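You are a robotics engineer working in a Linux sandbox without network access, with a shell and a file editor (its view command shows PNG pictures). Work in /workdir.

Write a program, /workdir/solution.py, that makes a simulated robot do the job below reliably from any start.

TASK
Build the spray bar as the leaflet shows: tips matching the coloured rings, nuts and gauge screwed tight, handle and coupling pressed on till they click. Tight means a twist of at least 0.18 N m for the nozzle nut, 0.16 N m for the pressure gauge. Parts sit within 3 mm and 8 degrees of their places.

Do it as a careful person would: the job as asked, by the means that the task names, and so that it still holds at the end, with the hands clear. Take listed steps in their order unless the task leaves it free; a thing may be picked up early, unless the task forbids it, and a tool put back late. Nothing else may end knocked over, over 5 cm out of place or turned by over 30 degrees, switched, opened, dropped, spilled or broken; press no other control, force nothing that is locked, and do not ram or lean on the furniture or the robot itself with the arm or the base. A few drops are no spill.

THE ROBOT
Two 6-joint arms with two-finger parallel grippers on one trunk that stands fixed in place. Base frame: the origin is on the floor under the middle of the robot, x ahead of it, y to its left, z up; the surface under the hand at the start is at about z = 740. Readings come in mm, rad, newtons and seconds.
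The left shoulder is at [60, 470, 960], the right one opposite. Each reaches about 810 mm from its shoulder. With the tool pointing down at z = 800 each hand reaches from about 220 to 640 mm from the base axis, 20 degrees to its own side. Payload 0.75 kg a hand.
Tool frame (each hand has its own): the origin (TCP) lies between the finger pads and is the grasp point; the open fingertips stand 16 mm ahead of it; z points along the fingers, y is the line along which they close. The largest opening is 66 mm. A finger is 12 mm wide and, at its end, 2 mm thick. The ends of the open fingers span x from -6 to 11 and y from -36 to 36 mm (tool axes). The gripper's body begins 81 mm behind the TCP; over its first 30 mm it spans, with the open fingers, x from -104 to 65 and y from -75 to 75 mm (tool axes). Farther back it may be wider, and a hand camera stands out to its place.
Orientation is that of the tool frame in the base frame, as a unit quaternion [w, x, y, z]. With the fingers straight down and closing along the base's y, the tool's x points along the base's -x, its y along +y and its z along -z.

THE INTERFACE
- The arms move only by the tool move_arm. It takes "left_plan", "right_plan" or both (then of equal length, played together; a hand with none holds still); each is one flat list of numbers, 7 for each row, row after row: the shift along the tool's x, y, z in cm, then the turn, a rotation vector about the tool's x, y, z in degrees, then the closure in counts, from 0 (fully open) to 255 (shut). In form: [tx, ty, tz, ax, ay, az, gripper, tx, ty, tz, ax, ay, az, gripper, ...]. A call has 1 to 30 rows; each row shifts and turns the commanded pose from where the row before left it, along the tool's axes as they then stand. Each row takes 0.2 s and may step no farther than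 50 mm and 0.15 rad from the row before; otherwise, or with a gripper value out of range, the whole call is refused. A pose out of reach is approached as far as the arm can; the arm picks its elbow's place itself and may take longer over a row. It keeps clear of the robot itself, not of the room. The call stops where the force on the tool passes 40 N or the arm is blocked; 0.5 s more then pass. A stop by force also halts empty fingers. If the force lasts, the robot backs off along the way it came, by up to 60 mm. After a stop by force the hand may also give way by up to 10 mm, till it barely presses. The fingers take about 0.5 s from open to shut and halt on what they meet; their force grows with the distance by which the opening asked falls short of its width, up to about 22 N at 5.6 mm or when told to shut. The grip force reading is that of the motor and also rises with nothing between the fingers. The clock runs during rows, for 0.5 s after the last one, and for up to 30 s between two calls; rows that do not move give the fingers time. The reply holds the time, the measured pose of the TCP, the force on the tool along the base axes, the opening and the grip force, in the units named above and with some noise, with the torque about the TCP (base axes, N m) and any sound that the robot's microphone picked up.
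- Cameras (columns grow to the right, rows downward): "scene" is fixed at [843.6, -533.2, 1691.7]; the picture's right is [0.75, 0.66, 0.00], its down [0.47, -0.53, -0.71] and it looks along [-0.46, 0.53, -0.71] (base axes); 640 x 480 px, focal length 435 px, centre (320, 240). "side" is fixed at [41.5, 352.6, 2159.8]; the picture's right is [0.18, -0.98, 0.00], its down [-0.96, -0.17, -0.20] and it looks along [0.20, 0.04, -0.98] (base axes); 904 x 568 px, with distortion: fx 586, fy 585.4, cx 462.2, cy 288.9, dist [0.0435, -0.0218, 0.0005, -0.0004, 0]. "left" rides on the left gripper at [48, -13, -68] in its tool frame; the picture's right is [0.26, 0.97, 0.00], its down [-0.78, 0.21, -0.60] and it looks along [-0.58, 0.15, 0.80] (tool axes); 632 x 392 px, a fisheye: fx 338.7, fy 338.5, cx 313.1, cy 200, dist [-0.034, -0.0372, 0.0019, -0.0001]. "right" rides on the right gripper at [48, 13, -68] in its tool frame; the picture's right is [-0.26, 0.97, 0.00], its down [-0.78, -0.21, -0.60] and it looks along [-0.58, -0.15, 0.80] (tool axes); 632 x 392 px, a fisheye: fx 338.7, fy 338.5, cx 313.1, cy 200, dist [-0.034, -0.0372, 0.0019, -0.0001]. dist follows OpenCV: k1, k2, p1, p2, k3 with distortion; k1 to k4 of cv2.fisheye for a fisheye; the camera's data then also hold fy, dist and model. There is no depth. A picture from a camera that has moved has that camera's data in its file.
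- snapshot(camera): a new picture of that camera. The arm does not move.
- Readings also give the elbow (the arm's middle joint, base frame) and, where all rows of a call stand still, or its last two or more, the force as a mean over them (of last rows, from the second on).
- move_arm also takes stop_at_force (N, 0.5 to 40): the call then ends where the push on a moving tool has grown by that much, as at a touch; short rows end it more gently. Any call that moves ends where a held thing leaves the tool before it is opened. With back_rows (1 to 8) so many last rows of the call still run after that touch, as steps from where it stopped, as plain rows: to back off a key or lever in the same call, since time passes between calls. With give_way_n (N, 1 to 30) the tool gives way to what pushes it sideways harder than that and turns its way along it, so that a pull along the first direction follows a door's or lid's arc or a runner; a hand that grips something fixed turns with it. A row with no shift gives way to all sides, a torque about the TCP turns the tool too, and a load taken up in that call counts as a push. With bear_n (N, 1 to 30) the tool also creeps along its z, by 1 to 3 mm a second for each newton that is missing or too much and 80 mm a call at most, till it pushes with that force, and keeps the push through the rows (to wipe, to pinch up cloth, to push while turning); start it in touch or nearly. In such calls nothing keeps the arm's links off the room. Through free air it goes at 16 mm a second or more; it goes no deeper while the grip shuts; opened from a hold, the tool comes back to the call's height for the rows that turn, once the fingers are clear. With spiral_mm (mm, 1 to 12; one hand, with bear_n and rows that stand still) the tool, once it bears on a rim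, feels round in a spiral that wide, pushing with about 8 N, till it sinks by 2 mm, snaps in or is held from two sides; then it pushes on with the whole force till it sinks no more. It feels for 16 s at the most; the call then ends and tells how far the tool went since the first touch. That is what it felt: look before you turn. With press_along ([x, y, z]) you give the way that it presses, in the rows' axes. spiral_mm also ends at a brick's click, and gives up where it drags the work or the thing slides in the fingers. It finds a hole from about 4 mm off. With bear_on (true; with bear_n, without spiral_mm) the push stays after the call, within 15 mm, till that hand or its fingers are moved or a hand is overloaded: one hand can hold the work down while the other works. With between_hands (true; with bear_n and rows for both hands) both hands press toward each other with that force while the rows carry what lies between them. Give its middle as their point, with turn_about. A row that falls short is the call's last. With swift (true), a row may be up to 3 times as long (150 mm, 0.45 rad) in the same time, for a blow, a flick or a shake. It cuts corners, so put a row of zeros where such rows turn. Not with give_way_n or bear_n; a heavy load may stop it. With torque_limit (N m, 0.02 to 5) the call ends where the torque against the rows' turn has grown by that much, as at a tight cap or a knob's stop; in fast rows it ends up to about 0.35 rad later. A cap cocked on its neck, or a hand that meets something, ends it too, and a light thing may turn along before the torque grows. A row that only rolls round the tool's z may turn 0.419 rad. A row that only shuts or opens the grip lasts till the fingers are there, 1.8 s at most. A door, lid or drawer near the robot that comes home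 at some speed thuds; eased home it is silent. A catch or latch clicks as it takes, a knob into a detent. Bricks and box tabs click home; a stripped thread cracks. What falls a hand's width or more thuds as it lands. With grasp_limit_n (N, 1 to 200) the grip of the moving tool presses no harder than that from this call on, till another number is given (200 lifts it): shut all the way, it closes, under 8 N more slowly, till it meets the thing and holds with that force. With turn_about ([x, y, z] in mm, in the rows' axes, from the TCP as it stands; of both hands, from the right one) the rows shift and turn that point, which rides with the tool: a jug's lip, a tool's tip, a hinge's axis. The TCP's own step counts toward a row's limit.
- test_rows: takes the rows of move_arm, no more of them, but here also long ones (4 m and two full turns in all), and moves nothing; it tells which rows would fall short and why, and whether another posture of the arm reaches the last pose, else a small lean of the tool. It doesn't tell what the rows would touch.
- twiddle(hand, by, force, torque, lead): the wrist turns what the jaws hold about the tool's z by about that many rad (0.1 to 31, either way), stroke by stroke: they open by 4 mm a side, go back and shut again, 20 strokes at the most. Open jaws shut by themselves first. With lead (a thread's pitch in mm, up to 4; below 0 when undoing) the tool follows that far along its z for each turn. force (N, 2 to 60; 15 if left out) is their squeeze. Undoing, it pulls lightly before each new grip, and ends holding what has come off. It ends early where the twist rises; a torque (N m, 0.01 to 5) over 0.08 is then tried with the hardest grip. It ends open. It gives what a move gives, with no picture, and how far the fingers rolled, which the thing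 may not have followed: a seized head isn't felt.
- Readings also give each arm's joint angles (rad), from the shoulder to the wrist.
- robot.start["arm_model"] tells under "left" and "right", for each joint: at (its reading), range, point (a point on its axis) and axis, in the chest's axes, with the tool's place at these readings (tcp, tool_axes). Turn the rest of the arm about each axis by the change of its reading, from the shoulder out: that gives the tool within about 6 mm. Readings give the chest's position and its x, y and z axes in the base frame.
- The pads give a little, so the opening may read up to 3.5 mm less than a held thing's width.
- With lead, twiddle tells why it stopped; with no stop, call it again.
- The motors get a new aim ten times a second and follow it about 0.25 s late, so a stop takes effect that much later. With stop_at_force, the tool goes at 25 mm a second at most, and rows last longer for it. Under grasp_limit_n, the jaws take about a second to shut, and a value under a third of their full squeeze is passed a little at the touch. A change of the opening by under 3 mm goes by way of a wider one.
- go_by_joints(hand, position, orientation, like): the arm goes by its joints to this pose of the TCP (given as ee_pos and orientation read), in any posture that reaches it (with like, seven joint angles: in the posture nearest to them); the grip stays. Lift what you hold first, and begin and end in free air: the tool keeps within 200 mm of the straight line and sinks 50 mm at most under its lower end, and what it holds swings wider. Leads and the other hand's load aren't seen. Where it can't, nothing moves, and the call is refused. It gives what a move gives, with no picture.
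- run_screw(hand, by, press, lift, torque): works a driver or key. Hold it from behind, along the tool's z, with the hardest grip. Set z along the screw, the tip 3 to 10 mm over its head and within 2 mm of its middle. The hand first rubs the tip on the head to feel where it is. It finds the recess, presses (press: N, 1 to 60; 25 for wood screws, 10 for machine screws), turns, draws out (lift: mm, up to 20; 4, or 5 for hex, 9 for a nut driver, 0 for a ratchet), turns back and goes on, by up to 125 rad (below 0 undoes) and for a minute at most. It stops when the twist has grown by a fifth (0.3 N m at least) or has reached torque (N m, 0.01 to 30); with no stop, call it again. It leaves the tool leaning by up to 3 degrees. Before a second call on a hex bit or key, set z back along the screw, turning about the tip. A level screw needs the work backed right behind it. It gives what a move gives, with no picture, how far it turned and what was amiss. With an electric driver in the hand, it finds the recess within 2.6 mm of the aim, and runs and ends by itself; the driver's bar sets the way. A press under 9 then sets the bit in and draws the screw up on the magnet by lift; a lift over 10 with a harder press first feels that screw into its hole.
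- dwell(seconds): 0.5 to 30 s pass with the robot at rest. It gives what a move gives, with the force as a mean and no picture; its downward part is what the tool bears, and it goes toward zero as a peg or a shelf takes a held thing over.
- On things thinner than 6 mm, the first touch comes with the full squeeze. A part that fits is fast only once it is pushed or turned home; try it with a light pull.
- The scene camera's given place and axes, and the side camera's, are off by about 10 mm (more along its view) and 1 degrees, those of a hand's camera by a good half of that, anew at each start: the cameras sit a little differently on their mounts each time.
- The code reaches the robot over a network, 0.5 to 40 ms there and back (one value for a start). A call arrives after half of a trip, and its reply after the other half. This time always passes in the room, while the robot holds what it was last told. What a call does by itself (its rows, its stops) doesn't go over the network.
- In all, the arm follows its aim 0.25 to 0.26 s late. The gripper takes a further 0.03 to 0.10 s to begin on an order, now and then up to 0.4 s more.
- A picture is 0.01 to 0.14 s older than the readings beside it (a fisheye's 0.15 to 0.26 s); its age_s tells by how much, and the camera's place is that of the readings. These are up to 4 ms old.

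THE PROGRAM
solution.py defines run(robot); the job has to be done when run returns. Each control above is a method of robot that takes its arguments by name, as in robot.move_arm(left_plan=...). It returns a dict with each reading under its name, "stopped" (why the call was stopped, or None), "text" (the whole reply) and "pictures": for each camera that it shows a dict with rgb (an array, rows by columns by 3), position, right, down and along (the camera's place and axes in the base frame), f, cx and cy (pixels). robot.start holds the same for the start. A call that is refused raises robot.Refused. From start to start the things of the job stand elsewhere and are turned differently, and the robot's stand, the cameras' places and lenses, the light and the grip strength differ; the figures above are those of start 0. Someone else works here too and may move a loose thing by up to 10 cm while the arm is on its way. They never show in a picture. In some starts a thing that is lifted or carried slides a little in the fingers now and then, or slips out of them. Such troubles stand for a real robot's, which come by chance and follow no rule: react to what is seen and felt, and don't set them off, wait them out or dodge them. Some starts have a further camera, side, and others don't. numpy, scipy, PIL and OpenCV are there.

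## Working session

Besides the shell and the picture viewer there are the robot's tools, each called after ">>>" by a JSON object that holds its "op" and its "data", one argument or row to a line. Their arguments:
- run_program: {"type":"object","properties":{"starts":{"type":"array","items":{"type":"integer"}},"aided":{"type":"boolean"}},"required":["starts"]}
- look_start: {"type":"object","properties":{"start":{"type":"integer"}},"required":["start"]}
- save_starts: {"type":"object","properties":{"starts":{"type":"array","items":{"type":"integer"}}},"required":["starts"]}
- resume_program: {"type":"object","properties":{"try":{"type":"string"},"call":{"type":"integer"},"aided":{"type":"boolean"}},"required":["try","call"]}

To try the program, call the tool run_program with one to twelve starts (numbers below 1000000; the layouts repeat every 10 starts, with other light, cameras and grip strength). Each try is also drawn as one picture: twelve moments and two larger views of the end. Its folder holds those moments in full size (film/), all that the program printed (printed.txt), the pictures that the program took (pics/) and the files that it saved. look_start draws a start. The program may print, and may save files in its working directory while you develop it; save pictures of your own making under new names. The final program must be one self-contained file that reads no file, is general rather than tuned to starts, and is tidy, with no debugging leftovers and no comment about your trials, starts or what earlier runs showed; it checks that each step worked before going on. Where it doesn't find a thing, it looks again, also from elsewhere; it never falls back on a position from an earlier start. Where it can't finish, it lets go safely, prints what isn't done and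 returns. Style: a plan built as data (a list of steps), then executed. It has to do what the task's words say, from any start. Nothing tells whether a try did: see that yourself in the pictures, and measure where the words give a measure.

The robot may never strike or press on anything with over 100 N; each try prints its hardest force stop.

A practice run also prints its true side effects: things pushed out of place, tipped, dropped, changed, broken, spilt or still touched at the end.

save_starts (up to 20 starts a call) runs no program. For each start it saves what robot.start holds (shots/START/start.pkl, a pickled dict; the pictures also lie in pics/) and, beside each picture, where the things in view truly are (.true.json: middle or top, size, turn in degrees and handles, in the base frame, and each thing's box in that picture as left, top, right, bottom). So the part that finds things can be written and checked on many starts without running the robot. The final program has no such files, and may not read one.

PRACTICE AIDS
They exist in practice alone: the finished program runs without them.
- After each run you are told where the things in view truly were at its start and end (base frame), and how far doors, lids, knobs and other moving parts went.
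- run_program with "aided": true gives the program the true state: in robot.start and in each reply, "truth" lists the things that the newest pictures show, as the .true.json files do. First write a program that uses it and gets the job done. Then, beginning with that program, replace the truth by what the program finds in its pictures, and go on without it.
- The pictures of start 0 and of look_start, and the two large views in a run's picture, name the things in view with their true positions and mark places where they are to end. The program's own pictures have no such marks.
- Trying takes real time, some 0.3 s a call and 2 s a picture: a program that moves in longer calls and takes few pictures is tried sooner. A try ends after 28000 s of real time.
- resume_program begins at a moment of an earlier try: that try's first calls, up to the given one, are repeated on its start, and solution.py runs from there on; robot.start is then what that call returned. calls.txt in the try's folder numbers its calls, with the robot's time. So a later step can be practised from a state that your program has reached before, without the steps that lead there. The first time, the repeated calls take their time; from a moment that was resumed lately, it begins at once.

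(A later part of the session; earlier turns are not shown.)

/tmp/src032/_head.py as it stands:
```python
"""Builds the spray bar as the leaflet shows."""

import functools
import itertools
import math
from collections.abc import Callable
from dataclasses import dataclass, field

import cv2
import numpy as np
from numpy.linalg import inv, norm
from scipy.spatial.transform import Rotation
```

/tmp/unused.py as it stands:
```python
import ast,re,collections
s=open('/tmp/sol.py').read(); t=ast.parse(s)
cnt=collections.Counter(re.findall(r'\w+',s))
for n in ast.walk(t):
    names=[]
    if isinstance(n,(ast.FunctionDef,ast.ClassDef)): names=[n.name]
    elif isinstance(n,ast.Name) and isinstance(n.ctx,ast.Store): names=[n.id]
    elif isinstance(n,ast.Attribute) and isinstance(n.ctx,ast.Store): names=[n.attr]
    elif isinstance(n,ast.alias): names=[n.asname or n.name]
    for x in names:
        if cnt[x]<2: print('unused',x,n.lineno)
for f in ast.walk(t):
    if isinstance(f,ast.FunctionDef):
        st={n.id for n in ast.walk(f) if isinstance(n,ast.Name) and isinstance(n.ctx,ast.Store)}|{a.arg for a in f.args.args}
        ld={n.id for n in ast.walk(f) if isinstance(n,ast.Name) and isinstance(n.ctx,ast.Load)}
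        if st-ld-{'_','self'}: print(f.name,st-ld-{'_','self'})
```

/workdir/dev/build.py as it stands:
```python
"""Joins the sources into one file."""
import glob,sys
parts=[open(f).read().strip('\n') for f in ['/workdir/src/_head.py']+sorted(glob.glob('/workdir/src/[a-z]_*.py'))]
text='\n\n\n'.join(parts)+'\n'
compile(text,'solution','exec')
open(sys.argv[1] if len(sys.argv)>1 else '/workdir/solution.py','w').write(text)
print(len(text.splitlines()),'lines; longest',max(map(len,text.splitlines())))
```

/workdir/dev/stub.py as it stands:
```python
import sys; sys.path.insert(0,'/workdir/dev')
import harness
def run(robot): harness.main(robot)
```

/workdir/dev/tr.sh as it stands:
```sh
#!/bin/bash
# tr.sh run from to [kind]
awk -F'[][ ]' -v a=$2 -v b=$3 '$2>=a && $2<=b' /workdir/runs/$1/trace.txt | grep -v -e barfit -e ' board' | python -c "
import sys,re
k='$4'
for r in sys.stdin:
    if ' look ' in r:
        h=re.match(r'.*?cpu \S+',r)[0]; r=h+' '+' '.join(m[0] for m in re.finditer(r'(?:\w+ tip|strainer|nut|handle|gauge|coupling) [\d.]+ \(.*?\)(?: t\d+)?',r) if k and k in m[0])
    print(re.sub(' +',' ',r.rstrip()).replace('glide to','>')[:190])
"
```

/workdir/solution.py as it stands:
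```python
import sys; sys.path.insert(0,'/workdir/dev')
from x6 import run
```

```bash
cd /workdir; grep -h "RES\|TROUBLE\|STEP\|mounted\|FEEL\|route\|Error\|set_aside" runs/035_start47/trace.txt | cut -c1-150; echo; grep -h "RES\|TROUBLE\|STEP\|mounted\|FEEL\|route\|Error\|set_aside" runs/035_start61/trace.txt | cut -c1-150; cat runs/035*/printed.txt | grep -v "slipped\|does not show" | head
```

```text
[0 0s] STEP find the bar and read its rings
[13 22s] RES left []
[13 22s] STEP put a strainer in nozzle 4
[15 36s]  route strainer (103.2 287.1 29.0) left cost 1.1 goals 1 cpu 0.8
[35 66s]  mounted strainer (-0.3 70.2 82.4) 0.77/57 (-0.7 69.5 84.9) tilt 1.3
[35 66s] STEP put the matching tip in nozzle 4
[38 72s]  route yellow tip (-157.8 -376.3 7.5) right cost 0.6 goals 1 cpu 0.4
[57 100s]  mounted yellow tip (-0.6 70.6 88.1) 0.61/59 (-0.7 70.6 89.1) tilt 0.5
[57 100s] RES left []
[57 100s]  mounted yellow tip False 0.61/59 (-0.7 70.6 89.1) tilt 0.5
[57 100s] set_aside ('yellow tip', '(-0.5 70.4 88.1)')
[57 100s]  route yellow tip (-0.5 70.4 88.1) right cost 4.4 goals 6 cpu 1.1
[74 124s]  mounted strainer (-0.3 70.2 82.4) 0.91/31 (0.3 -0.3 0.1) tilt 0.0
[74 124s]  mounted yellow tip (-0.6 70.6 88.1) 0.91/31 (0.3 -0.3 0.1) tilt 0.0
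[74 124s] STEP put a nut on nozzle 4
[81 136s]  route nut (82.6 369.2 10.9) left cost 1.1 goals 1 cpu 1.1
[92 155s] TROUBLE the yellow tip does not show in its nozzle
[104 176s]  mounted yellow tip False 0.00/0 (0.0 -0.1 0.0) tilt 0.0
[109 182s]  mounted strainer False 0.43/57 (-1.1 69.4 86.8) tilt 2.3
[111 184s]  mounted strainer (-0.4 69.3 82.4) 0.68/57 (-0.9 69.2 83.6) tilt 1.0
[111 184s] TROUBLE the nozzle must be filled again
[111 184s] STEP put the matching tip in nozzle 4
[112 186s]  route yellow tip (-179.0 100.5 7.5) right cost 0.6 goals 1 cpu 0.5
[131 213s]  mounted yellow tip (-0.4 69.8 88.1) 0.75/59 (-0.5 69.9 89.2) tilt 0.7
[131 213s] STEP put a nut on nozzle 4
[131 213s]  route nut (-194.9 253.3 11.7) left cost 1.6 goals 1 cpu 1.1
[154 250s]  mounted nut (-0.2 69.9 85.0) 0.60/56 (-0.8 69.9 84.0) tilt 2.2
[154 250s] STEP tighten the nut on nozzle 4
[201 347s]  mounted nut (0.0 70.0 81.0) 0.67/261 (0.1 0.4 0.2) tilt 0.1
[201 347s] RES left []
[201 347s] STEP put a strainer in nozzle 1
[201 347s]  route strainer (-135.1 21.9 28.4) right cost 0.0 goals 1 cpu 0.8
[221 375s]  mounted strainer (-0.5 -140.5 82.4) 0.63/57 (-0.7 -140.5 84.0) tilt 2.0
[221 375s] STEP put the matching tip in nozzle 1
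[221 375s]  route red tip (-100.3 -359.0 7.1) right cost 0.0 goals 1 cpu 0.4
[240 402s]  mounted red tip (-0.8 -140.3 88.1) 0.85/59 (-1.0 -140.3 88.4) tilt 0.6
[240 402s] RES left []
[240 402s]  mounted red tip False 0.85/59 (-1.0 -140.3 88.4) tilt 0.6
[240 402s] set_aside ('red tip', '(-0.6 -140.2 88.1)')
[240 402s]  route red tip (-0.6 -140.2 88.1) right cost 4.0 goals 6 cpu 1.2
[257 428s]  mounted strainer False 0.79/108 (0.4 -0.2 0.1) tilt 0.1
[257 428s] set_aside ('strainer', '(-0.1 -140.7 82.4)')
[257 428s]  route strainer (-0.1 -140.7 82.4) right cost 4.0 goals 6 cpu 1.1
[275 454s]  mounted strainer (-0.4 69.3 82.4) 0.74/183 (0.1 0.1 0.3) tilt 0.2
[275 454s]  mounted yellow tip (-0.4 69.8 88.1) 0.74/183 (0.1 0.1 0.3) tilt 0.2
[275 454s]  mounted nut (0.0 70.0 81.0) 0.74/183 (0.1 0.1 0.3) tilt 0.2
[275 454s]  mounted strainer (-0.5 -140.5 82.4) 0.74/183 (0.1 0.1 0.3) tilt 0.2
[275 454s]  mounted red tip (-0.8 -140.3 88.1) 0.74/183 (0.1 0.1 0.3) tilt 0.2
[275 454s] STEP put a nut on nozzle 1
[275 454s]  route nut (95.4 386.7 12.5) left cost 4.0 goals 7 cpu 2.3
[293 485s]  route nut (-175.1 49.2 12.0) right cost 0.0 goals 1 cpu 1.1
[310 523s]   FEEL (-1.0 -0.7 -5.0) stopped in row 3 (right hand): it sank and bears again, or is held from two sides; the commanded pose is now the me
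[314 527s] TROUBLE the red tip does not show in its nozzle
[314 527s] set_aside ('nut', '(-0.2 -139.8 84.6)')
[314 527s]  route nut (-0.2 -139.8 84.6) right cost 4.0 goals 6 cpu 1.8
[332 559s]  mounted red tip False 0.00/0 (-0.0 0.3 -0.0) tilt 0.0
[337 566s]  mounted strainer False 0.45/60 (-6.6 -141.2 85.8) tilt 4.1
[341 570s] TROUBLE the nozzle must be filled again
[341 570s] STEP put a strainer in nozzle 1
[341 570s]  route strainer (-127.8 26.1 29.8) right cost 0.0 goals 1 cpu 0.7
[361 599s]  mounted strainer (-0.4 -140.8 82.4) 0.58/57 (-4.4 -141.2 84.2) tilt 2.2
[361 599s] STEP put the matching tip in nozzle 1
[361 599s]  route red tip (-178.8 100.0 7.7) right cost 0.0 goals 1 cpu 0.4
[380 626s]  mounted red tip (-0.4 -140.5 88.1) 0.76/59 (-4.5 -140.7 88.6) tilt 0.7
[380 626s] STEP put a nut on nozzle 1
[380 626s]  route nut (-214.5 41.3 12.9) right cost 0.1 goals 1 cpu 1.1
[399 656s]  mounted nut (-0.1 -140.1 85.0) 0.60/59 (-3.9 -140.3 85.3) tilt 0.7
[399 656s] STEP tighten the nut on nozzle 1
[437 725s]  mounted nut (0.0 -140.0 81.0) 0.57/161 (-2.4 -0.1 -0.1) tilt 0.1
[437 725s] RES left []
[437 725s] STEP put a strainer in nozzle 3
[437 725s]  route strainer (-164.8 381.7 30.4) left cost 3.1 goals 1 cpu 0.6
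[458 761s]  mounted strainer (-0.2 0.2 82.4) 0.68/57 (-2.6 -0.0 84.2) tilt 1.8
[458 761s] STEP put the matching tip in nozzle 3
[458 761s]  route blue tip (84.3 -153.1 7.7) right cost 0.2 goals 1 cpu 0.2
[478 792s]  mounted blue tip (0.1 0.8 88.1) 0.79/59 (-1.9 1.1 88.1) tilt 0.9
[478 792s] STEP put a nut on nozzle 3
[478 792s]  route nut (-50.3 445.4 10.8) left cost 3.4 goals 1 cpu 0.7
[481 799s] TROUBLE the nut is not as it was seen before
[484 804s]  route nut (-52.0 442.9 11.9) left cost 3.3 goals 1 cpu 0.8
[500 848s]   FEEL (-0.6 -0.1 -5.8) stopped in row 3 (left hand): it sank and bears again, or is held from two sides; the commanded pose is now the mea
[504 853s]  mounted nut (0.0 0.1 85.0) 0.66/52 (-2.5 -0.0 84.3) tilt 0.1
[504 853s] RES left []
[504 853s] STEP put a strainer in nozzle 5
[504 853s]  route strainer (-186.6 325.2 30.5) left cost 0.2 goals 1 cpu 0.5
[525 884s]  mounted strainer (0.1 140.0 82.4) 0.53/44 (-0.7 139.6 80.4) tilt 4.4
[525 884s] STEP put the matching tip in nozzle 5
[525 884s]  route red tip (114.3 -12.9 6.8) right cost 2.4 goals 1 cpu 0.2
[545 914s]  mounted red tip (-0.5 139.7 88.1) 0.75/58 (-1.3 140.0 87.4) tilt 1.0
[545 914s] STEP put a nut on nozzle 5
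[545 914s]  route nut (-84.6 387.2 11.3) left cost 0.2 goals 1 cpu 0.5
[565 946s]  mounted nut (-0.1 140.2 85.0) 0.70/58 (-1.3 139.9 84.3) tilt 0.9
[565 946s] RES left []

[0 0s] STEP find the bar and read its rings
[13 22s] RES left []
[13 22s]  route gauge (69.1 -396.4 33.6) right cost 1.0 goals 1 cpu 0.3
[26 50s] TROUBLE the gauge slipped out of the fingers
[26 50s] STEP put the gauge in its port
[39 73s]  route gauge (24.2 -338.3 34.4) right cost 1.0 goals 1 cpu 0.2
[59 101s]  mounted gauge (0.2 -214.8 91.0) 0.63/62 (0.3 -214.8 89.6) tilt 0.9
[59 101s] RES left []
[59 101s]  mounted gauge False 0.63/62 (0.3 -214.8 89.6) tilt 0.9
[59 101s]  route gauge (0.4 -214.6 91.0) right cost 0.0 goals 1 cpu 0.2
[71 118s] TROUBLE the gauge slipped out of the fingers
[71 118s] STEP put the gauge in its port
[74 122s]  route gauge (-75.7 -301.6 32.4) right cost 0.4 goals 1 cpu 0.2
[93 148s]  mounted gauge (-0.2 -215.1 91.0) 0.65/63 (-4.4 -215.0 89.6) tilt 0.8
[93 148s] RES left []
[93 148s]  mounted gauge False 0.65/63 (-4.4 -215.0 89.6) tilt 0.8
[93 148s]  route gauge (-4.2 -214.7 91.0) right cost 0.0 goals 1 cpu 0.2
[105 167s] TROUBLE the gauge slipped out of the fingers
[105 167s] STEP put the gauge in its port
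[108 171s]  route gauge (86.5 -256.8 32.7) right cost 0.0 goals 1 cpu 0.2
[130 202s]  mounted gauge (-0.2 -215.2 91.0) 0.65/65 (-9.8 -214.5 89.4) tilt 4.5
[130 202s] RES left []
[130 202s]  mounted gauge False 0.65/65 (-9.8 -214.5 89.4) tilt 4.5
[130 202s]  route gauge (-9.8 -214.1 91.0) right cost 0.0 goals 1 cpu 0.2
[142 220s] TROUBLE the gauge slipped out of the fingers
[142 220s] STEP put the gauge in its port
[166 261s]  route gauge (-14.7 -370.3 24.7) right cost 8.0 goals 7 cpu 1.0
[185 291s]  mounted gauge (-0.0 -214.2 91.0) 0.60/49 (-14.0 -212.8 91.3) tilt 1.2
[185 291s] RES left []
put a nut on nozzle 4: the nozzle must be filled again
put a nut on nozzle 1: the nozzle must be filled again
put a nut on nozzle 3: the nut is not as it was seen before
```

```bash
cd /workdir; bash dev/tr.sh 035_start47 303 311 | cut -c1-130;  bash dev/tr.sh 035_start47 493 501 | cut -c1-130; bash dev/tr.sh 035_start47 478 485 nut | cut -c1-170; bash dev/tr.sh 035_start61 141 180 gauge | cut -c1-130 | grep -v "^\S* \S* >"
```

```text
[303 504s] > (-175.9 49.8 52.0) miss (-0.2 -1.0 -2.7) Fz -7.8 w 29.9
[304 506s] go right (-0.3 -136.1 148.5) lean 0 miss (-2.9 -2.0 -2.8) q [ 0.55 0.88 1.23 -0. 1.21 -1.08]
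[305 506s] load (4.9 0.1 15.3) change (1.1 0.1 -0.2) (-0.0 0.8 0.0) wide 0.56/52
[305 506s] look right bar (0.2 0.4 -0.5) -0.06 cpu 0.1
[306 508s] > (-1.1 -139.3 124.0) miss (-0.1 1.8 0.1) Fz -1.9 w 29.9
[307 509s] > (-0.6 -139.0 105.0) miss (2.6 -0.2 3.9) Fz 0.9 w 29.9
[308 511s] > (-0.3 -138.8 94.0) miss (-0.0 1.4 -0.1) Fz -0.8 w 29.9
[309 512s] > (-0.0 -138.6 83.5) miss (0.7 1.4 5.1) Fz 6.3 w 29.9
[310 523s] FEEL (-1.0 -0.7 -5.0) stopped in row 3 (right hand): it sank and bears again, or is held from two sides; the commanded 
[493 819s] > (-53.9 441.9 52.9) miss (0.0 -0.3 -2.5) Fz -6.5 w 29.9
[494 826s] go left (-8.2 5.6 146.3) lean 30 miss (-2.5 3.9 -3.2) q [-0.96 0.44 0.51 0.08 0.97 2.84]
[495 826s] load (0.1 -0.1 14.8) change (-0.4 -0.1 -0.8) (-0.0 0.0 -0.1) wide 0.49/36
[495 826s] look left bar (-2.7 -0.1 -0.5) -0.62 cpu 0.1
[496 827s] > (-0.8 -1.0 125.6) miss (-0.1 -1.5 0.4) Fz -2.8 w 29.9
[497 829s] > (-0.4 -1.5 106.5) miss (0.9 -1.4 4.1) Fz 0.5 w 29.9
[498 830s] > (-0.2 -1.8 95.4) miss (0.5 0.0 1.4) Fz 1.1 w 29.9
[499 832s] > (0.0 -2.1 84.8) miss (0.8 -0.7 4.8) Fz 3.3 w 29.9
[500 848s] FEEL (-0.6 -0.1 -5.8) stopped in row 3 (left hand): it sank and bears again, or is held from two sides; the commanded p
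[478 792s] look right bar (-2.4 -0.2 -0.2) -0.74 cpu 0.1
[478 792s] mounted blue tip (0.1 0.8 88.1) 0.79/59 (-1.9 1.1 88.1) tilt 0.9
[478 792s] STEP put a nut on nozzle 3
[478 792s] route nut (-50.3 445.4 10.8) left cost 3.4 goals 1 cpu 0.7
[479 796s] go right (-139.3 -345.3 241.4) lean 1 miss (-1.0 1.5 0.5) q [0.15 1.63 1.88 0. 1.32 0.16]
[480 799s] go left (-43.1 443.4 98.2) lean 30 miss (-2.8 -0.9 1.1) q [-0.28 0.78 1.31 -0.05 1.53 -0.11]
[481 799s] look left bar (-2.4 -0.2 -0.0) -0.74 cpu 0.7 nut 0.59 (-83.3 388.1 11.5)
[481 799s] TROUBLE the nut is not as it was seen before
[482 801s] > (-56.2 445.4 132.5) miss (0.9 -1.8 -2.2) Fz -6.4 w 44.9
[483 804s] go left (-52.8 351.1 163.4) lean 6 miss (-3.2 0.9 0.1) q [-0.49 1.06 1.46 -0.09 1.26 -0.48]
[484 804s] look left bar (-2.4 -0.2 -0.0) -0.74 cpu 1.0 nut 0.60 (279.4 336.0 1.8) nut 0.44 (-52.0 442.9 11.9) nut 0.43 (-83.3 388.1 11.5)
[484 804s] route nut (-52.0 442.9 11.9) left cost 3.3 goals 1 cpu 0.8
[485 808s] go left (-45.5 446.4 98.3) lean 29 miss (3.4 -0.9 2.2) q [-0.13 0.84 1.43 -0.33 1.4 -0.61]
[142 220s] closed 0.0 16.7 (-59.7 -382.2 135.0)
[142 220s] TROUBLE the gauge slipped out of the fingers
[142 220s] STEP put the gauge in its port
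[143 222s] go right (-43.0 -378.4 156.3) lean 3 miss (0.3 2.0 3.3) q [ 0.03 1.09 1.52 -0.04 1.13 -1.93]
[144 222s] look right bar (-7.1 1.7 -0.1) -1.58 cpu 0.9
[145 226s] go right (-57.1 -423.7 135.8) lean 8 miss (0.3 -0.4 -0.1) q [-0.12 1.09 1.61 0.05 1.04 -1.7 ]
[146 226s] look right bar (-6.8 2.9 -0.2) -1.60 cpu 1.0
[147 229s] go right (5.3 -457.0 191.1) lean 3 miss (-0.8 -0.4 -0.3) q [-0.13 0.96 1.2 -0.05 1.32 -2.04]
[148 229s] look right bar (-7.6 1.7 -0.1) -1.58 cpu 0.8
[149 232s] go right (-52.6 -430.2 151.2) lean 15 miss (0.8 0.2 -0.7) q [-0.17 0.99 1.42 0.12 1.3 -2.38]
[150 232s] look right bar (-6.7 0.7 0.7) -1.69 cpu 0.9
[151 237s] go right (-190.7 -341.6 243.1) lean 5 miss (-2.6 -0.7 -1.4) q [ 0.15 1.63 1.89 -0.01 1.32 0.16]
[152 239s] go left (-123.5 367.3 206.4) lean 10 miss (0.1 0.8 3.6) q [-0.45 1.13 1.4 -0.11 1.49 -0.17]
[153 239s] look left bar (-8.3 -0.6 0.2) -1.89 cpu 0.7
[154 242s] go left (-123.3 366.3 244.0) lean 8 miss (1.3 -0.4 -2.1) q [-0.43 1.16 1.34 -0.16 1.56 -0.53]
[155 242s] look left bar (-8.3 -0.6 0.0) -1.89 cpu 0.8
[156 246s] go left (-41.7 292.1 206.9) lean 8 miss (0.3 0.7 3.2) q [-0.49 0.97 1.16 -0.15 1.27 0.41]
[157 246s] look left bar (-7.2 -1.3 -0.4) -1.84 cpu 0.3
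[158 249s] go left (-180.3 204.3 180.4) lean 2 miss (0.3 1.7 -2.8) q [-0.84 0.99 1.29 -0.12 1.34 -0.79]
[159 249s] look left bar (-7.2 -0.0 0.5) -1.53 cpu 0.6
[160 252s] go left (-187.7 518.8 244.2) lean 6 miss (0.3 -2.0 0.3) q [-0.14 1.63 1.88 -0.02 1.31 -0.13]
[161 255s] go right (-155.4 -335.2 134.8) lean 9 miss (-2.0 -0.3 -0.0) q [ 0.24 1.28 1.9 -0.15 1.08 -0.32]
[162 255s] look right bar (-7.6 1.1 0.2) -1.42 cpu 0.3
[163 258s] go right (-177.3 -316.4 147.8) lean 10 miss (0.2 -0.0 -0.8) q [0.23 1.34 1.93 0.01 1.12 0.47]
[164 258s] look right bar (-7.6 1.1 0.0) -1.42 cpu 0.7
[165 261s] go right (-52.6 -320.1 167.7) lean 6 miss (1.0 1.3 2.0) q [ 0.19 1.05 1.43 -0.07 1.28 0.16]
[166 261s] look right bar (-7.4 0.7 0.2) -1.59 cpu 0.8 gauge 0.26 (-14.7 -370.3 24.7) t92
[166 261s] route gauge (-14.7 -370.3 24.7) right cost 8.0 goals 7 cpu 1.0
[167 265s] go right (-8.3 -368.8 88.8) lean 37 miss (1.6 0.6 0.1) q [ 0.11 0.43 0.73 -0.18 1.87 -0.15]
[168 265s] look right bar (-7.4 0.7 0.0) -1.59 cpu 0.5 gauge 0.45 (-14.0 -370.2 24.5) t89
[173 273s] closed 49.6 7.9 (-18.3 -371.8 16.9)
[174 274s] closed 49.0 20.0 (-18.3 -371.8 16.9)
[176 280s] go right (-11.4 -216.1 125.9) lean 50 miss (-3.4 -1.9 -2.8) q [ 0.15 0.48 0.83 0.57 1.78 -2.28]
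[177 280s] load (4.8 0.1 6.4) change (0.5 0.1 -0.8) (0.0 -0.1 -0.0) wide 0.49/64
[177 280s] look right bar (-7.2 0.3 -0.1) -1.78 cpu 0.1
```

```bash
cd /workdir; cp dev/stub.py solution.py; python dev/build.py /tmp/sol.py; awk 'length>120 {print FILENAME": "FNR": "length}' src/*.py; python /tmp/unused.py; cat dev/sum.py | head -40
```

```text
2095 lines; longest 121
src/m_job.py: 341: 121
unused run 2092
unused __add__ 180
unused __post_init__ 367
read_rings {'votes'}
"""short digest of a trace"""
import sys,re
for run in sys.argv[1:]:
    print('==',run); rows=open('/workdir/runs/'+run+'/trace.txt').read().splitlines(); cur=None; out=[]
    for r in rows:
        m=re.match(r'\[(\d+) (\d+)s\]\s*(.*)',r)
        if not m: out.append('\n   '+r); continue
        n,t,x=m.groups()
        if x.startswith('STEP'): out.append('\n%s %ss %s:'%(n,t,x[5:].replace('put a ','').replace('put the matching ','').replace('tighten the nut','T').replace(' in nozzle','').replace(' on nozzle','')))
        elif x.startswith('route'): g=re.match(r'route .*\((.*)\) (\w+) cost (\S+)',x); p=g[1].split(); out.append(' %s(%.0f,%.0f)%s'%(g[2][0].upper(),float(p[0]),float(p[1]),g[3]))
        elif x.startswith('TROUBLE'): out.append(' !!%s[%s]'%(x[8:],n))
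        elif x.startswith(('set_aside','make_room','slide_bar','END','recheck')): out.append(' '+x)
        elif x.startswith('mounted'): g=re.search(r'\) (\S+)/.*tilt (\S+)',x); out.append(' ok %s t%s'%(g[1],g[2]))
        elif x.startswith('stroke'): last=x
        elif x.startswith('closed'): out.append(' c%s'%x.split()[1])
        elif x.startswith('go'):
            l=int(re.search(r'lean (\d+)',x)[1])
            out.append(' g%s'%(l if l>12 else ''))
    print(''.join(out))
```

>>> {"op": "run_program", "data": {
  "starts": [71,69]
}}

```text
start 71: the program ran to its end; ended at 1310 s after 766 calls; force stops 0; side effects: none; picture: runs/036_start71/film.png
truly, at the start (base frame, mm): nozzle strainer middle [398.0, 362.0, 764.0], turned 109.0 degrees; red spray tip middle [616.0, 7.0, 759.0], turned 15.0 degrees; nozzle strainer middle [399.0, 459.0, 756.0], turned 32.0 degrees; yellow spray tip middle [353.0, -351.0, 759.0], turned -123.0 degrees; nozzle strainer middle [438.0, 7.0, 764.0], turned 101.0 degrees; blue spray tip middle [318.0, -190.0, 759.0], turned -80.0 degrees; nozzle strainer middle [342.0, 270.0, 764.0], turned -167.0 degrees; yellow spray tip middle [423.0, -35.0, 759.0], turned -20.0 degrees; nozzle strainer middle [596.0, 213.0, 764.0], turned -70.0 degrees; red spray tip middle [392.0, -97.0, 759.0], turned -23.0 degrees; nozzle nut middle [675.0, 178.0, 752.0], turned 45.0 degrees; nozzle nut middle [432.0, 302.0, 760.0], turned -144.0 degrees; nozzle nut middle [357.0, 95.0, 760.0], turned -19.0 degrees; nozzle nut middle [695.0, 256.0, 752.0], turned 89.0 degrees; nozzle nut middle [523.0, 378.0, 760.0], turned -177.0 degrees; pressure gauge middle [589.0, -481.0, 771.0], turned 81.0 degrees
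truly, at the end (base frame, mm): nozzle strainer middle [506.0, -83.0, 818.0], turned -46.0 degrees; red spray tip middle [517.0, -221.0, 840.0], turned -80.0 degrees; nozzle strainer middle [512.0, -151.0, 818.0], turned -45.0 degrees; yellow spray tip middle [512.0, -151.0, 840.0], turned -116.0 degrees; nozzle strainer middle [518.0, -221.0, 818.0], turned 80.0 degrees; blue spray tip middle [506.0, -83.0, 840.0], turned -123.0 degrees; nozzle strainer middle [500.0, -12.0, 818.0], turned 75.0 degrees; yellow spray tip middle [501.0, -12.0, 840.0], turned 33.0 degrees; nozzle strainer middle [494.0, 58.0, 818.0], turned -94.0 degrees; red spray tip middle [494.0, 58.0, 840.0], turned -13.0 degrees; nozzle nut middle [494.0, 57.0, 829.0], turned -8.0 degrees; nozzle nut middle [512.0, -152.0, 829.0], turned -179.0 degrees; nozzle nut middle [518.0, -222.0, 829.0], turned -55.0 degrees; nozzle nut middle [500.0, -13.0, 829.0], turned 44.0 degrees; nozzle nut middle [506.0, -82.0, 829.0], turned 7.0 degrees; pressure gauge middle [524.0, -296.0, 825.0], turned 155.0 degrees
left: 0 real 2180 s

start 69: the program ran to its end; ended at 1298 s after 777 calls; force stops 0; side effects: none; picture: runs/036_start69/film.png
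truly, at the start (base frame, mm): nozzle strainer middle [660.0, 222.0, 756.0], turned 113.0 degrees; red spray tip middle [290.0, -79.0, 759.0], turned -30.0 degrees; nozzle strainer middle [279.0, 1.0, 764.0], turned -116.0 degrees; yellow spray tip middle [371.0, -79.0, 759.0], turned -69.0 degrees; nozzle strainer middle [287.0, 219.0, 764.0], turned 147.0 degrees; blue spray tip middle [517.0, -372.0, 759.0], turned -169.0 degrees; nozzle strainer middle [512.0, 344.0, 764.0], turned 134.0 degrees; yellow spray tip middle [508.0, -507.0, 759.0], turned 109.0 degrees; nozzle strainer middle [360.0, -33.0, 764.0], turned 57.0 degrees; red spray tip middle [338.0, -494.0, 759.0], turned 85.0 degrees; nozzle nut middle [444.0, 263.0, 760.0], turned -97.0 degrees; nozzle nut middle [555.0, 218.0, 760.0], turned -40.0 degrees; nozzle nut middle [351.0, 381.0, 760.0], turned -133.0 degrees; nozzle nut middle [441.0, 372.0, 760.0], turned -99.0 degrees; nozzle nut middle [293.0, 315.0, 760.0], turned -25.0 degrees; pressure gauge middle [600.0, -431.0, 763.0], turned -12.0 degrees
truly, at the end (base frame, mm): nozzle strainer middle [471.0, -15.0, 818.0], turned 89.0 degrees; red spray tip middle [470.0, -225.0, 840.0], turned -52.0 degrees; nozzle strainer middle [470.0, -225.0, 818.0], turned -157.0 degrees; yellow spray tip middle [471.0, -15.0, 840.0], turned -48.0 degrees; nozzle strainer middle [470.0, -155.0, 818.0], turned 109.0 degrees; blue spray tip middle [471.0, -85.0, 840.0], turned -128.0 degrees; nozzle strainer middle [471.0, -86.0, 818.0], turned -160.0 degrees; yellow spray tip middle [470.0, -155.0, 840.0], turned 149.0 degrees; nozzle strainer middle [470.0, 55.0, 818.0], turned 115.0 degrees; red spray tip middle [470.0, 55.0, 840.0], turned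 -96.0 degrees; nozzle nut middle [470.0, -15.0, 829.0], turned -119.0 degrees; nozzle nut middle [470.0, 55.0, 829.0], turned -79.0 degrees; nozzle nut middle [470.0, -155.0, 829.0], turned 145.0 degrees; nozzle nut middle [470.0, -225.0, 829.0], turned 177.0 degrees; nozzle nut middle [470.0, -85.0, 829.0], turned 58.0 degrees; pressure gauge middle [470.0, -300.0, 825.0], turned 48.0 degrees
put a strainer in nozzle 2: the fingers did not close on the strainer as they should
put a strainer in nozzle 2: the strainer is not as it was seen before
put a strainer in nozzle 5: the strainer is not as it was seen before
left: 0 real 2173 s
```

```bash
cd /workdir; python dev/sum.py 036_start71 036_start69 | cut -c1-220
```

```text
== 036_start71

0 0s find the bar and read its rings:
13 22s lay out the parts: g g g g g g g g make_room ('red tip', '(96.4 91.5 7.4)') slide_bar g c39.9 set_aside ('red tip', '(96.4 91.4 7.3)') L(96,91)9.9 g45 c12.2 c11.7 g45
54 111s strainer 1: R(-82,92)0.7 g g14 c18.6 c18.1 g ok 0.74 t1.3
78 149s strainer 2: L(-121,544)4.0 g g c18.1 c17.7 g g R(-174,85)0.0 g g c18.1 c17.8 g ok 0.68 t1.5
119 210s strainer 3: L(-120,447)4.3 g g39 c18.5 c18.1 g40 ok 0.69 t1.4
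140 244s strainer 4: L(-178,355)1.7 g24 c18.4 c18.0 g25 ok 0.75 t0.7
160 274s strainer 5: L(76,298)0.4 g c18.5 c18.1 g ok 0.76 t0.6
180 301s tip 1: R(-213,27)0.0 g g c12.2 c11.7 g ok 0.74 t1.3
200 330s tip 2: R(-167,-266)0.0 g c12.2 c11.8 g ok 0.78 t0.3
224 364s tip 3: R(-202,-104)0.3 g c12.2 c11.8 g ok 0.65 t0.4
243 391s tip 4: R(-97,50)1.3 g20 c12.3 c11.8 g20 ok 0.85 t0.4
262 417s tip 5: L(-128,-12)2.2 g g26 c12.3 c11.8 g25 ok 0.84 t0.0
282 446s nut 1: R(-163,180)1.4 g g20 c29.7 c29.5 g20 ok 0.62 t0.4
302 477s T 1: g c29.8 c29.5 c30.0 ok 0.63 t0.2
333 537s nut 2: L(-85,386)4.0 g g c30.1 c29.6 g g R(-215,64)0.0 g g c29.8 c29.6 g ok 0.60 t0.3
377 610s T 2: g c30.0 c29.5 c29.8 ok 0.65 t0.0
406 667s nut 3: L(5,465)4.8 g g40 c30.2 c30.0 g40 ok 0.73 t0.1
427 707s T 3: g g15 c29.8 c30.0 c30.0 c29.8 c29.3 c29.5 ok 0.52 t0.1
468 794s nut 4: L(181,340)3.0 g g31 c29.8 c29.5 g30 ok 0.65 t0.3
489 840s T 4: g g30 c29.3 c30.0 c29.5 c29.8 c29.8 c29.6 c30.0 ok 0.52 t0.2
536 931s nut 5: L(155,264)3.1 g g31 c30.4 c29.9 g30 ok 0.65 t0.6
556 960s T 5: g20 c29.7 c29.8 c29.7 c29.7 c29.6 c29.4 c29.4 ok 0.54 t0.2
603 1052s put the gauge in its port: R(69,-396)0.0 g g c49.1 c48.7 g g ok 0.62 t3.5
632 1093s tighten the gauge: g c48.7 c48.6 c48.5 c48.5 ok 0.65 t0.2
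683 1186s press the coupling on: R(-186,-167)4.0 g c28.9 c28.4 g g L(-213,106)0.0 g g c29.3 c28.8 g ok 0.60 t0.6
725 1246s press the handle on: R(116,-299)4.2 g g c51.5 c51.0 g L(-213,106)0.0 g g c15.7 c15.4 g ok 0.53 t0.2 END g
== 036_start69

0 0s find the bar and read its rings:
13 22s lay out the parts: g g g g g g g g g g18 g g g g13 g14
40 79s strainer 1: g g R(-191,86)0.0 g c18.3 c17.7 g ok 0.59 t1.2
64 122s strainer 2: R(-110,52)0.0 g c0.0 !!the fingers did not close on the strainer as they should[73] R(-111,52)0.1 g !!the strainer is not as it was seen before[76] L(-183,304)4.0 g g c18.0 c17.7 g R(-214,60)0.0 g g c
116 200s strainer 3: L(42,428)3.4 g g34 c18.3 c18.0 g35 ok 0.72 t0.9
138 235s strainer 4: L(190,306)1.8 g25 c18.3 c18.0 g25 ok 0.73 t0.7
158 264s strainer 5: L(-204,413)2.9 g !!the strainer is not as it was seen before[160] R(-171,115)5.0 g g33 c18.3 c18.0 g50 ok 0.72 t1.2
182 300s tip 1: R(-180,6)0.0 g c12.3 c11.4 g ok 0.76 t0.6
201 327s tip 2: R(38,-422)0.0 g c12.0 c11.4 g ok 0.78 t0.6
221 354s tip 3: R(47,-287)0.1 g c12.3 c11.7 g g g ok 0.81 t0.5
259 405s tip 4: R(-99,6)0.6 g15 c12.0 c11.7 g15 ok 0.76 t0.6
278 432s tip 5: R(-132,-410)2.2 g26 c12.3 c11.7 g25 ok 0.69 t0.1
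297 463s nut 1: L(-28,456)4.0 g g c30.6 c30.0 g g g R(-179,69)0.0 g g c30.3 c29.7 g ok 0.65 t0.4
342 534s T 1: g c29.7 c29.1 c29.7 ok 0.56 t0.3
369 589s nut 2: L(-118,466)4.0 g g c30.6 c30.0 g g R(-180,69)0.0 g g c30.3 c30.0 g ok 0.66 t0.5
409 653s T 2: g c29.7 c29.4 c29.7 ok 0.58 t0.5
436 707s nut 3: L(-176,400)3.7 g g35 c30.6 c29.7 g35 ok 0.64 t0.2
457 746s T 3: g g c29.1 c29.7 c29.7 ok 0.53 t0.3
484 803s nut 4: L(-25,350)1.4 g g20 c29.7 c29.1 g20 ok 0.71 t0.2
504 833s T 4: g g25 c29.7 c29.4 c29.1 c29.4 c29.7 c30.0 ok 0.52 t0.1
548 922s nut 5: L(89,302)0.3 g g c29.7 c29.4 g ok 0.68 t0.2
568 951s T 5: g15 c29.1 c29.1 c29.1 c29.1 c29.1 c29.1 c29.1 ok 0.61 t0.1
614 1040s put the gauge in its port: R(131,-345)0.0 g g c48.9 c48.3 g ok 0.65 t0.9
634 1068s tighten the gauge: g c48.6 c48.6 c48.6 c48.6 ok 0.65 t0.2
684 1162s press the coupling on: R(-212,-143)4.0 g c29.1 c28.5 g g L(-180,112)0.0 g g c29.4 c28.8 g ok 0.61 t1.7
725 1222s press the handle on: R(-198,-222)4.0 g g c51.6 c51.0 g g L(-179,71)0.0 g g c15.6 c15.0 g g ok 0.62 t0.7 END g
```

```bash
cd /workdir && wc -l src/*.py && awk 'length>120 {print FILENAME": "FNR}' src/*.py; sed -n 300,400p src/m_job.py; cat dev/build.py
```

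```text
    12 src/_head.py
    83 src/a_geometry.py
    64 src/b_chain.py
   110 src/c_shapes.py
   115 src/d_things.py
   232 src/e_vision.py
   101 src/f_calibration.py
   155 src/g_arm.py
   178 src/h_finding.py
    57 src/i_room.py
   123 src/j_bench.py
   249 src/k_planning.py
   236 src/l_hands.py
   354 src/m_job.py
  2069 total
src/m_job.py: 341
            self.check(arm, arm.release(opening_for(grip.width)))
        self.rise(arm, 45)
        self._mount(seat, seat.frame(np.eye(4), seat.rest - thread.sink))


def make_plan(job):
    """The leaflet's steps, in its order."""
    strainers = [Seat(STRAINER, y, 78, 78, 54, 1.3) for y in NOZZLES]
    tips = [Seat(None, y, 86.7, 86.7, 80.7, 1.9) for y in NOZZLES]
    nuts = [Seat(NUT, y, 103.1, 80, 73, 1.5) for y in NOZZLES]
    gauge = Seat(GAUGE, PORT, 66, 66, 57, 1.9)
    coupling = Seat(COUPLING, INLET, 81, 81, 58, 1.7, clicks=True)
    handle = Seat(HANDLE, VALVE, 74, 74, 64.8, 1.3, clicks=True)
    plan = [Step("find the bar and read its rings", job.survey, (tips,)),
            Step("lay out the parts", job.lay_out, (strainers + tips + nuts + [gauge, coupling, handle],))]
    for name, seats in (("a strainer", strainers), ("the matching tip", tips)):
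        plan += [Step(f"put {name} in nozzle {n}", job.put_in, (seat,)) for n, seat in enumerate(seats, 1)]
    for n, seat in enumerate(nuts, 1):
        plan += [Step(f"put a nut on nozzle {n}", job.put_in, (seat,)),
                 Step(f"tighten the nut on nozzle {n}", job.tighten, (seat, Thread(4, 11.4, 0.29, 200)))]
    return plan + [Step("put the gauge in its port", job.put_in, (gauge,)),
                   Step("tighten the gauge", job.tighten, (gauge, Thread(3, 12.8, 0.27, 17))),
                   Step("press the coupling on", job.put_in, (coupling,)),
                   Step("press the handle on", job.put_in, (handle,))]


def attempt(job, step):
    """Tries a step once, after freeing the hands if the attempt before ended in trouble."""
    step.attempts -= 1
    try:
        if job.muddled:
            job.free_hands()
        step.action(*step.arguments)
        step.done, job.muddled = True, False
    except (Trouble, job.robot.Refused, ValueError, cv2.error) as trouble:
        print(f"{step.words}: {trouble}")
        step.done, job.muddled = False, True


def open_steps(job, plan):
    """The steps that are not done yet, or whose part has come out again."""
    return [step for step in plan if not step.done or step.action == job.put_in and step.arguments[0] in job.empty_seats]


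def carry_out(job, plan):
    """Works on the first open step till none is left or one has failed too often. Returns the open steps."""
    while (steps := open_steps(job, plan)) and steps[0].attempts:
        attempt(job, steps[0])
    return steps


def run(robot):
    job = Job(robot)
    left = carry_out(job, make_plan(job)) + carry_out(job, [Step("take the hands away", job.withdraw)])
    print("not done: " + "; ".join(step.words for step in left) if left else "the spray bar is built")
"""Joins the sources into one file."""
import glob,sys
parts=[open(f).read().strip('\n') for f in ['/workdir/src/_head.py']+sorted(glob.glob('/workdir/src/[a-z]_*.py'))]
text='\n\n\n'.join(parts)+'\n'
compile(text,'solution','exec')
open(sys.argv[1] if len(sys.argv)>1 else '/workdir/solution.py','w').write(text)
print(len(text.splitlines()),'lines; longest',max(map(len,text.splitlines())))
```

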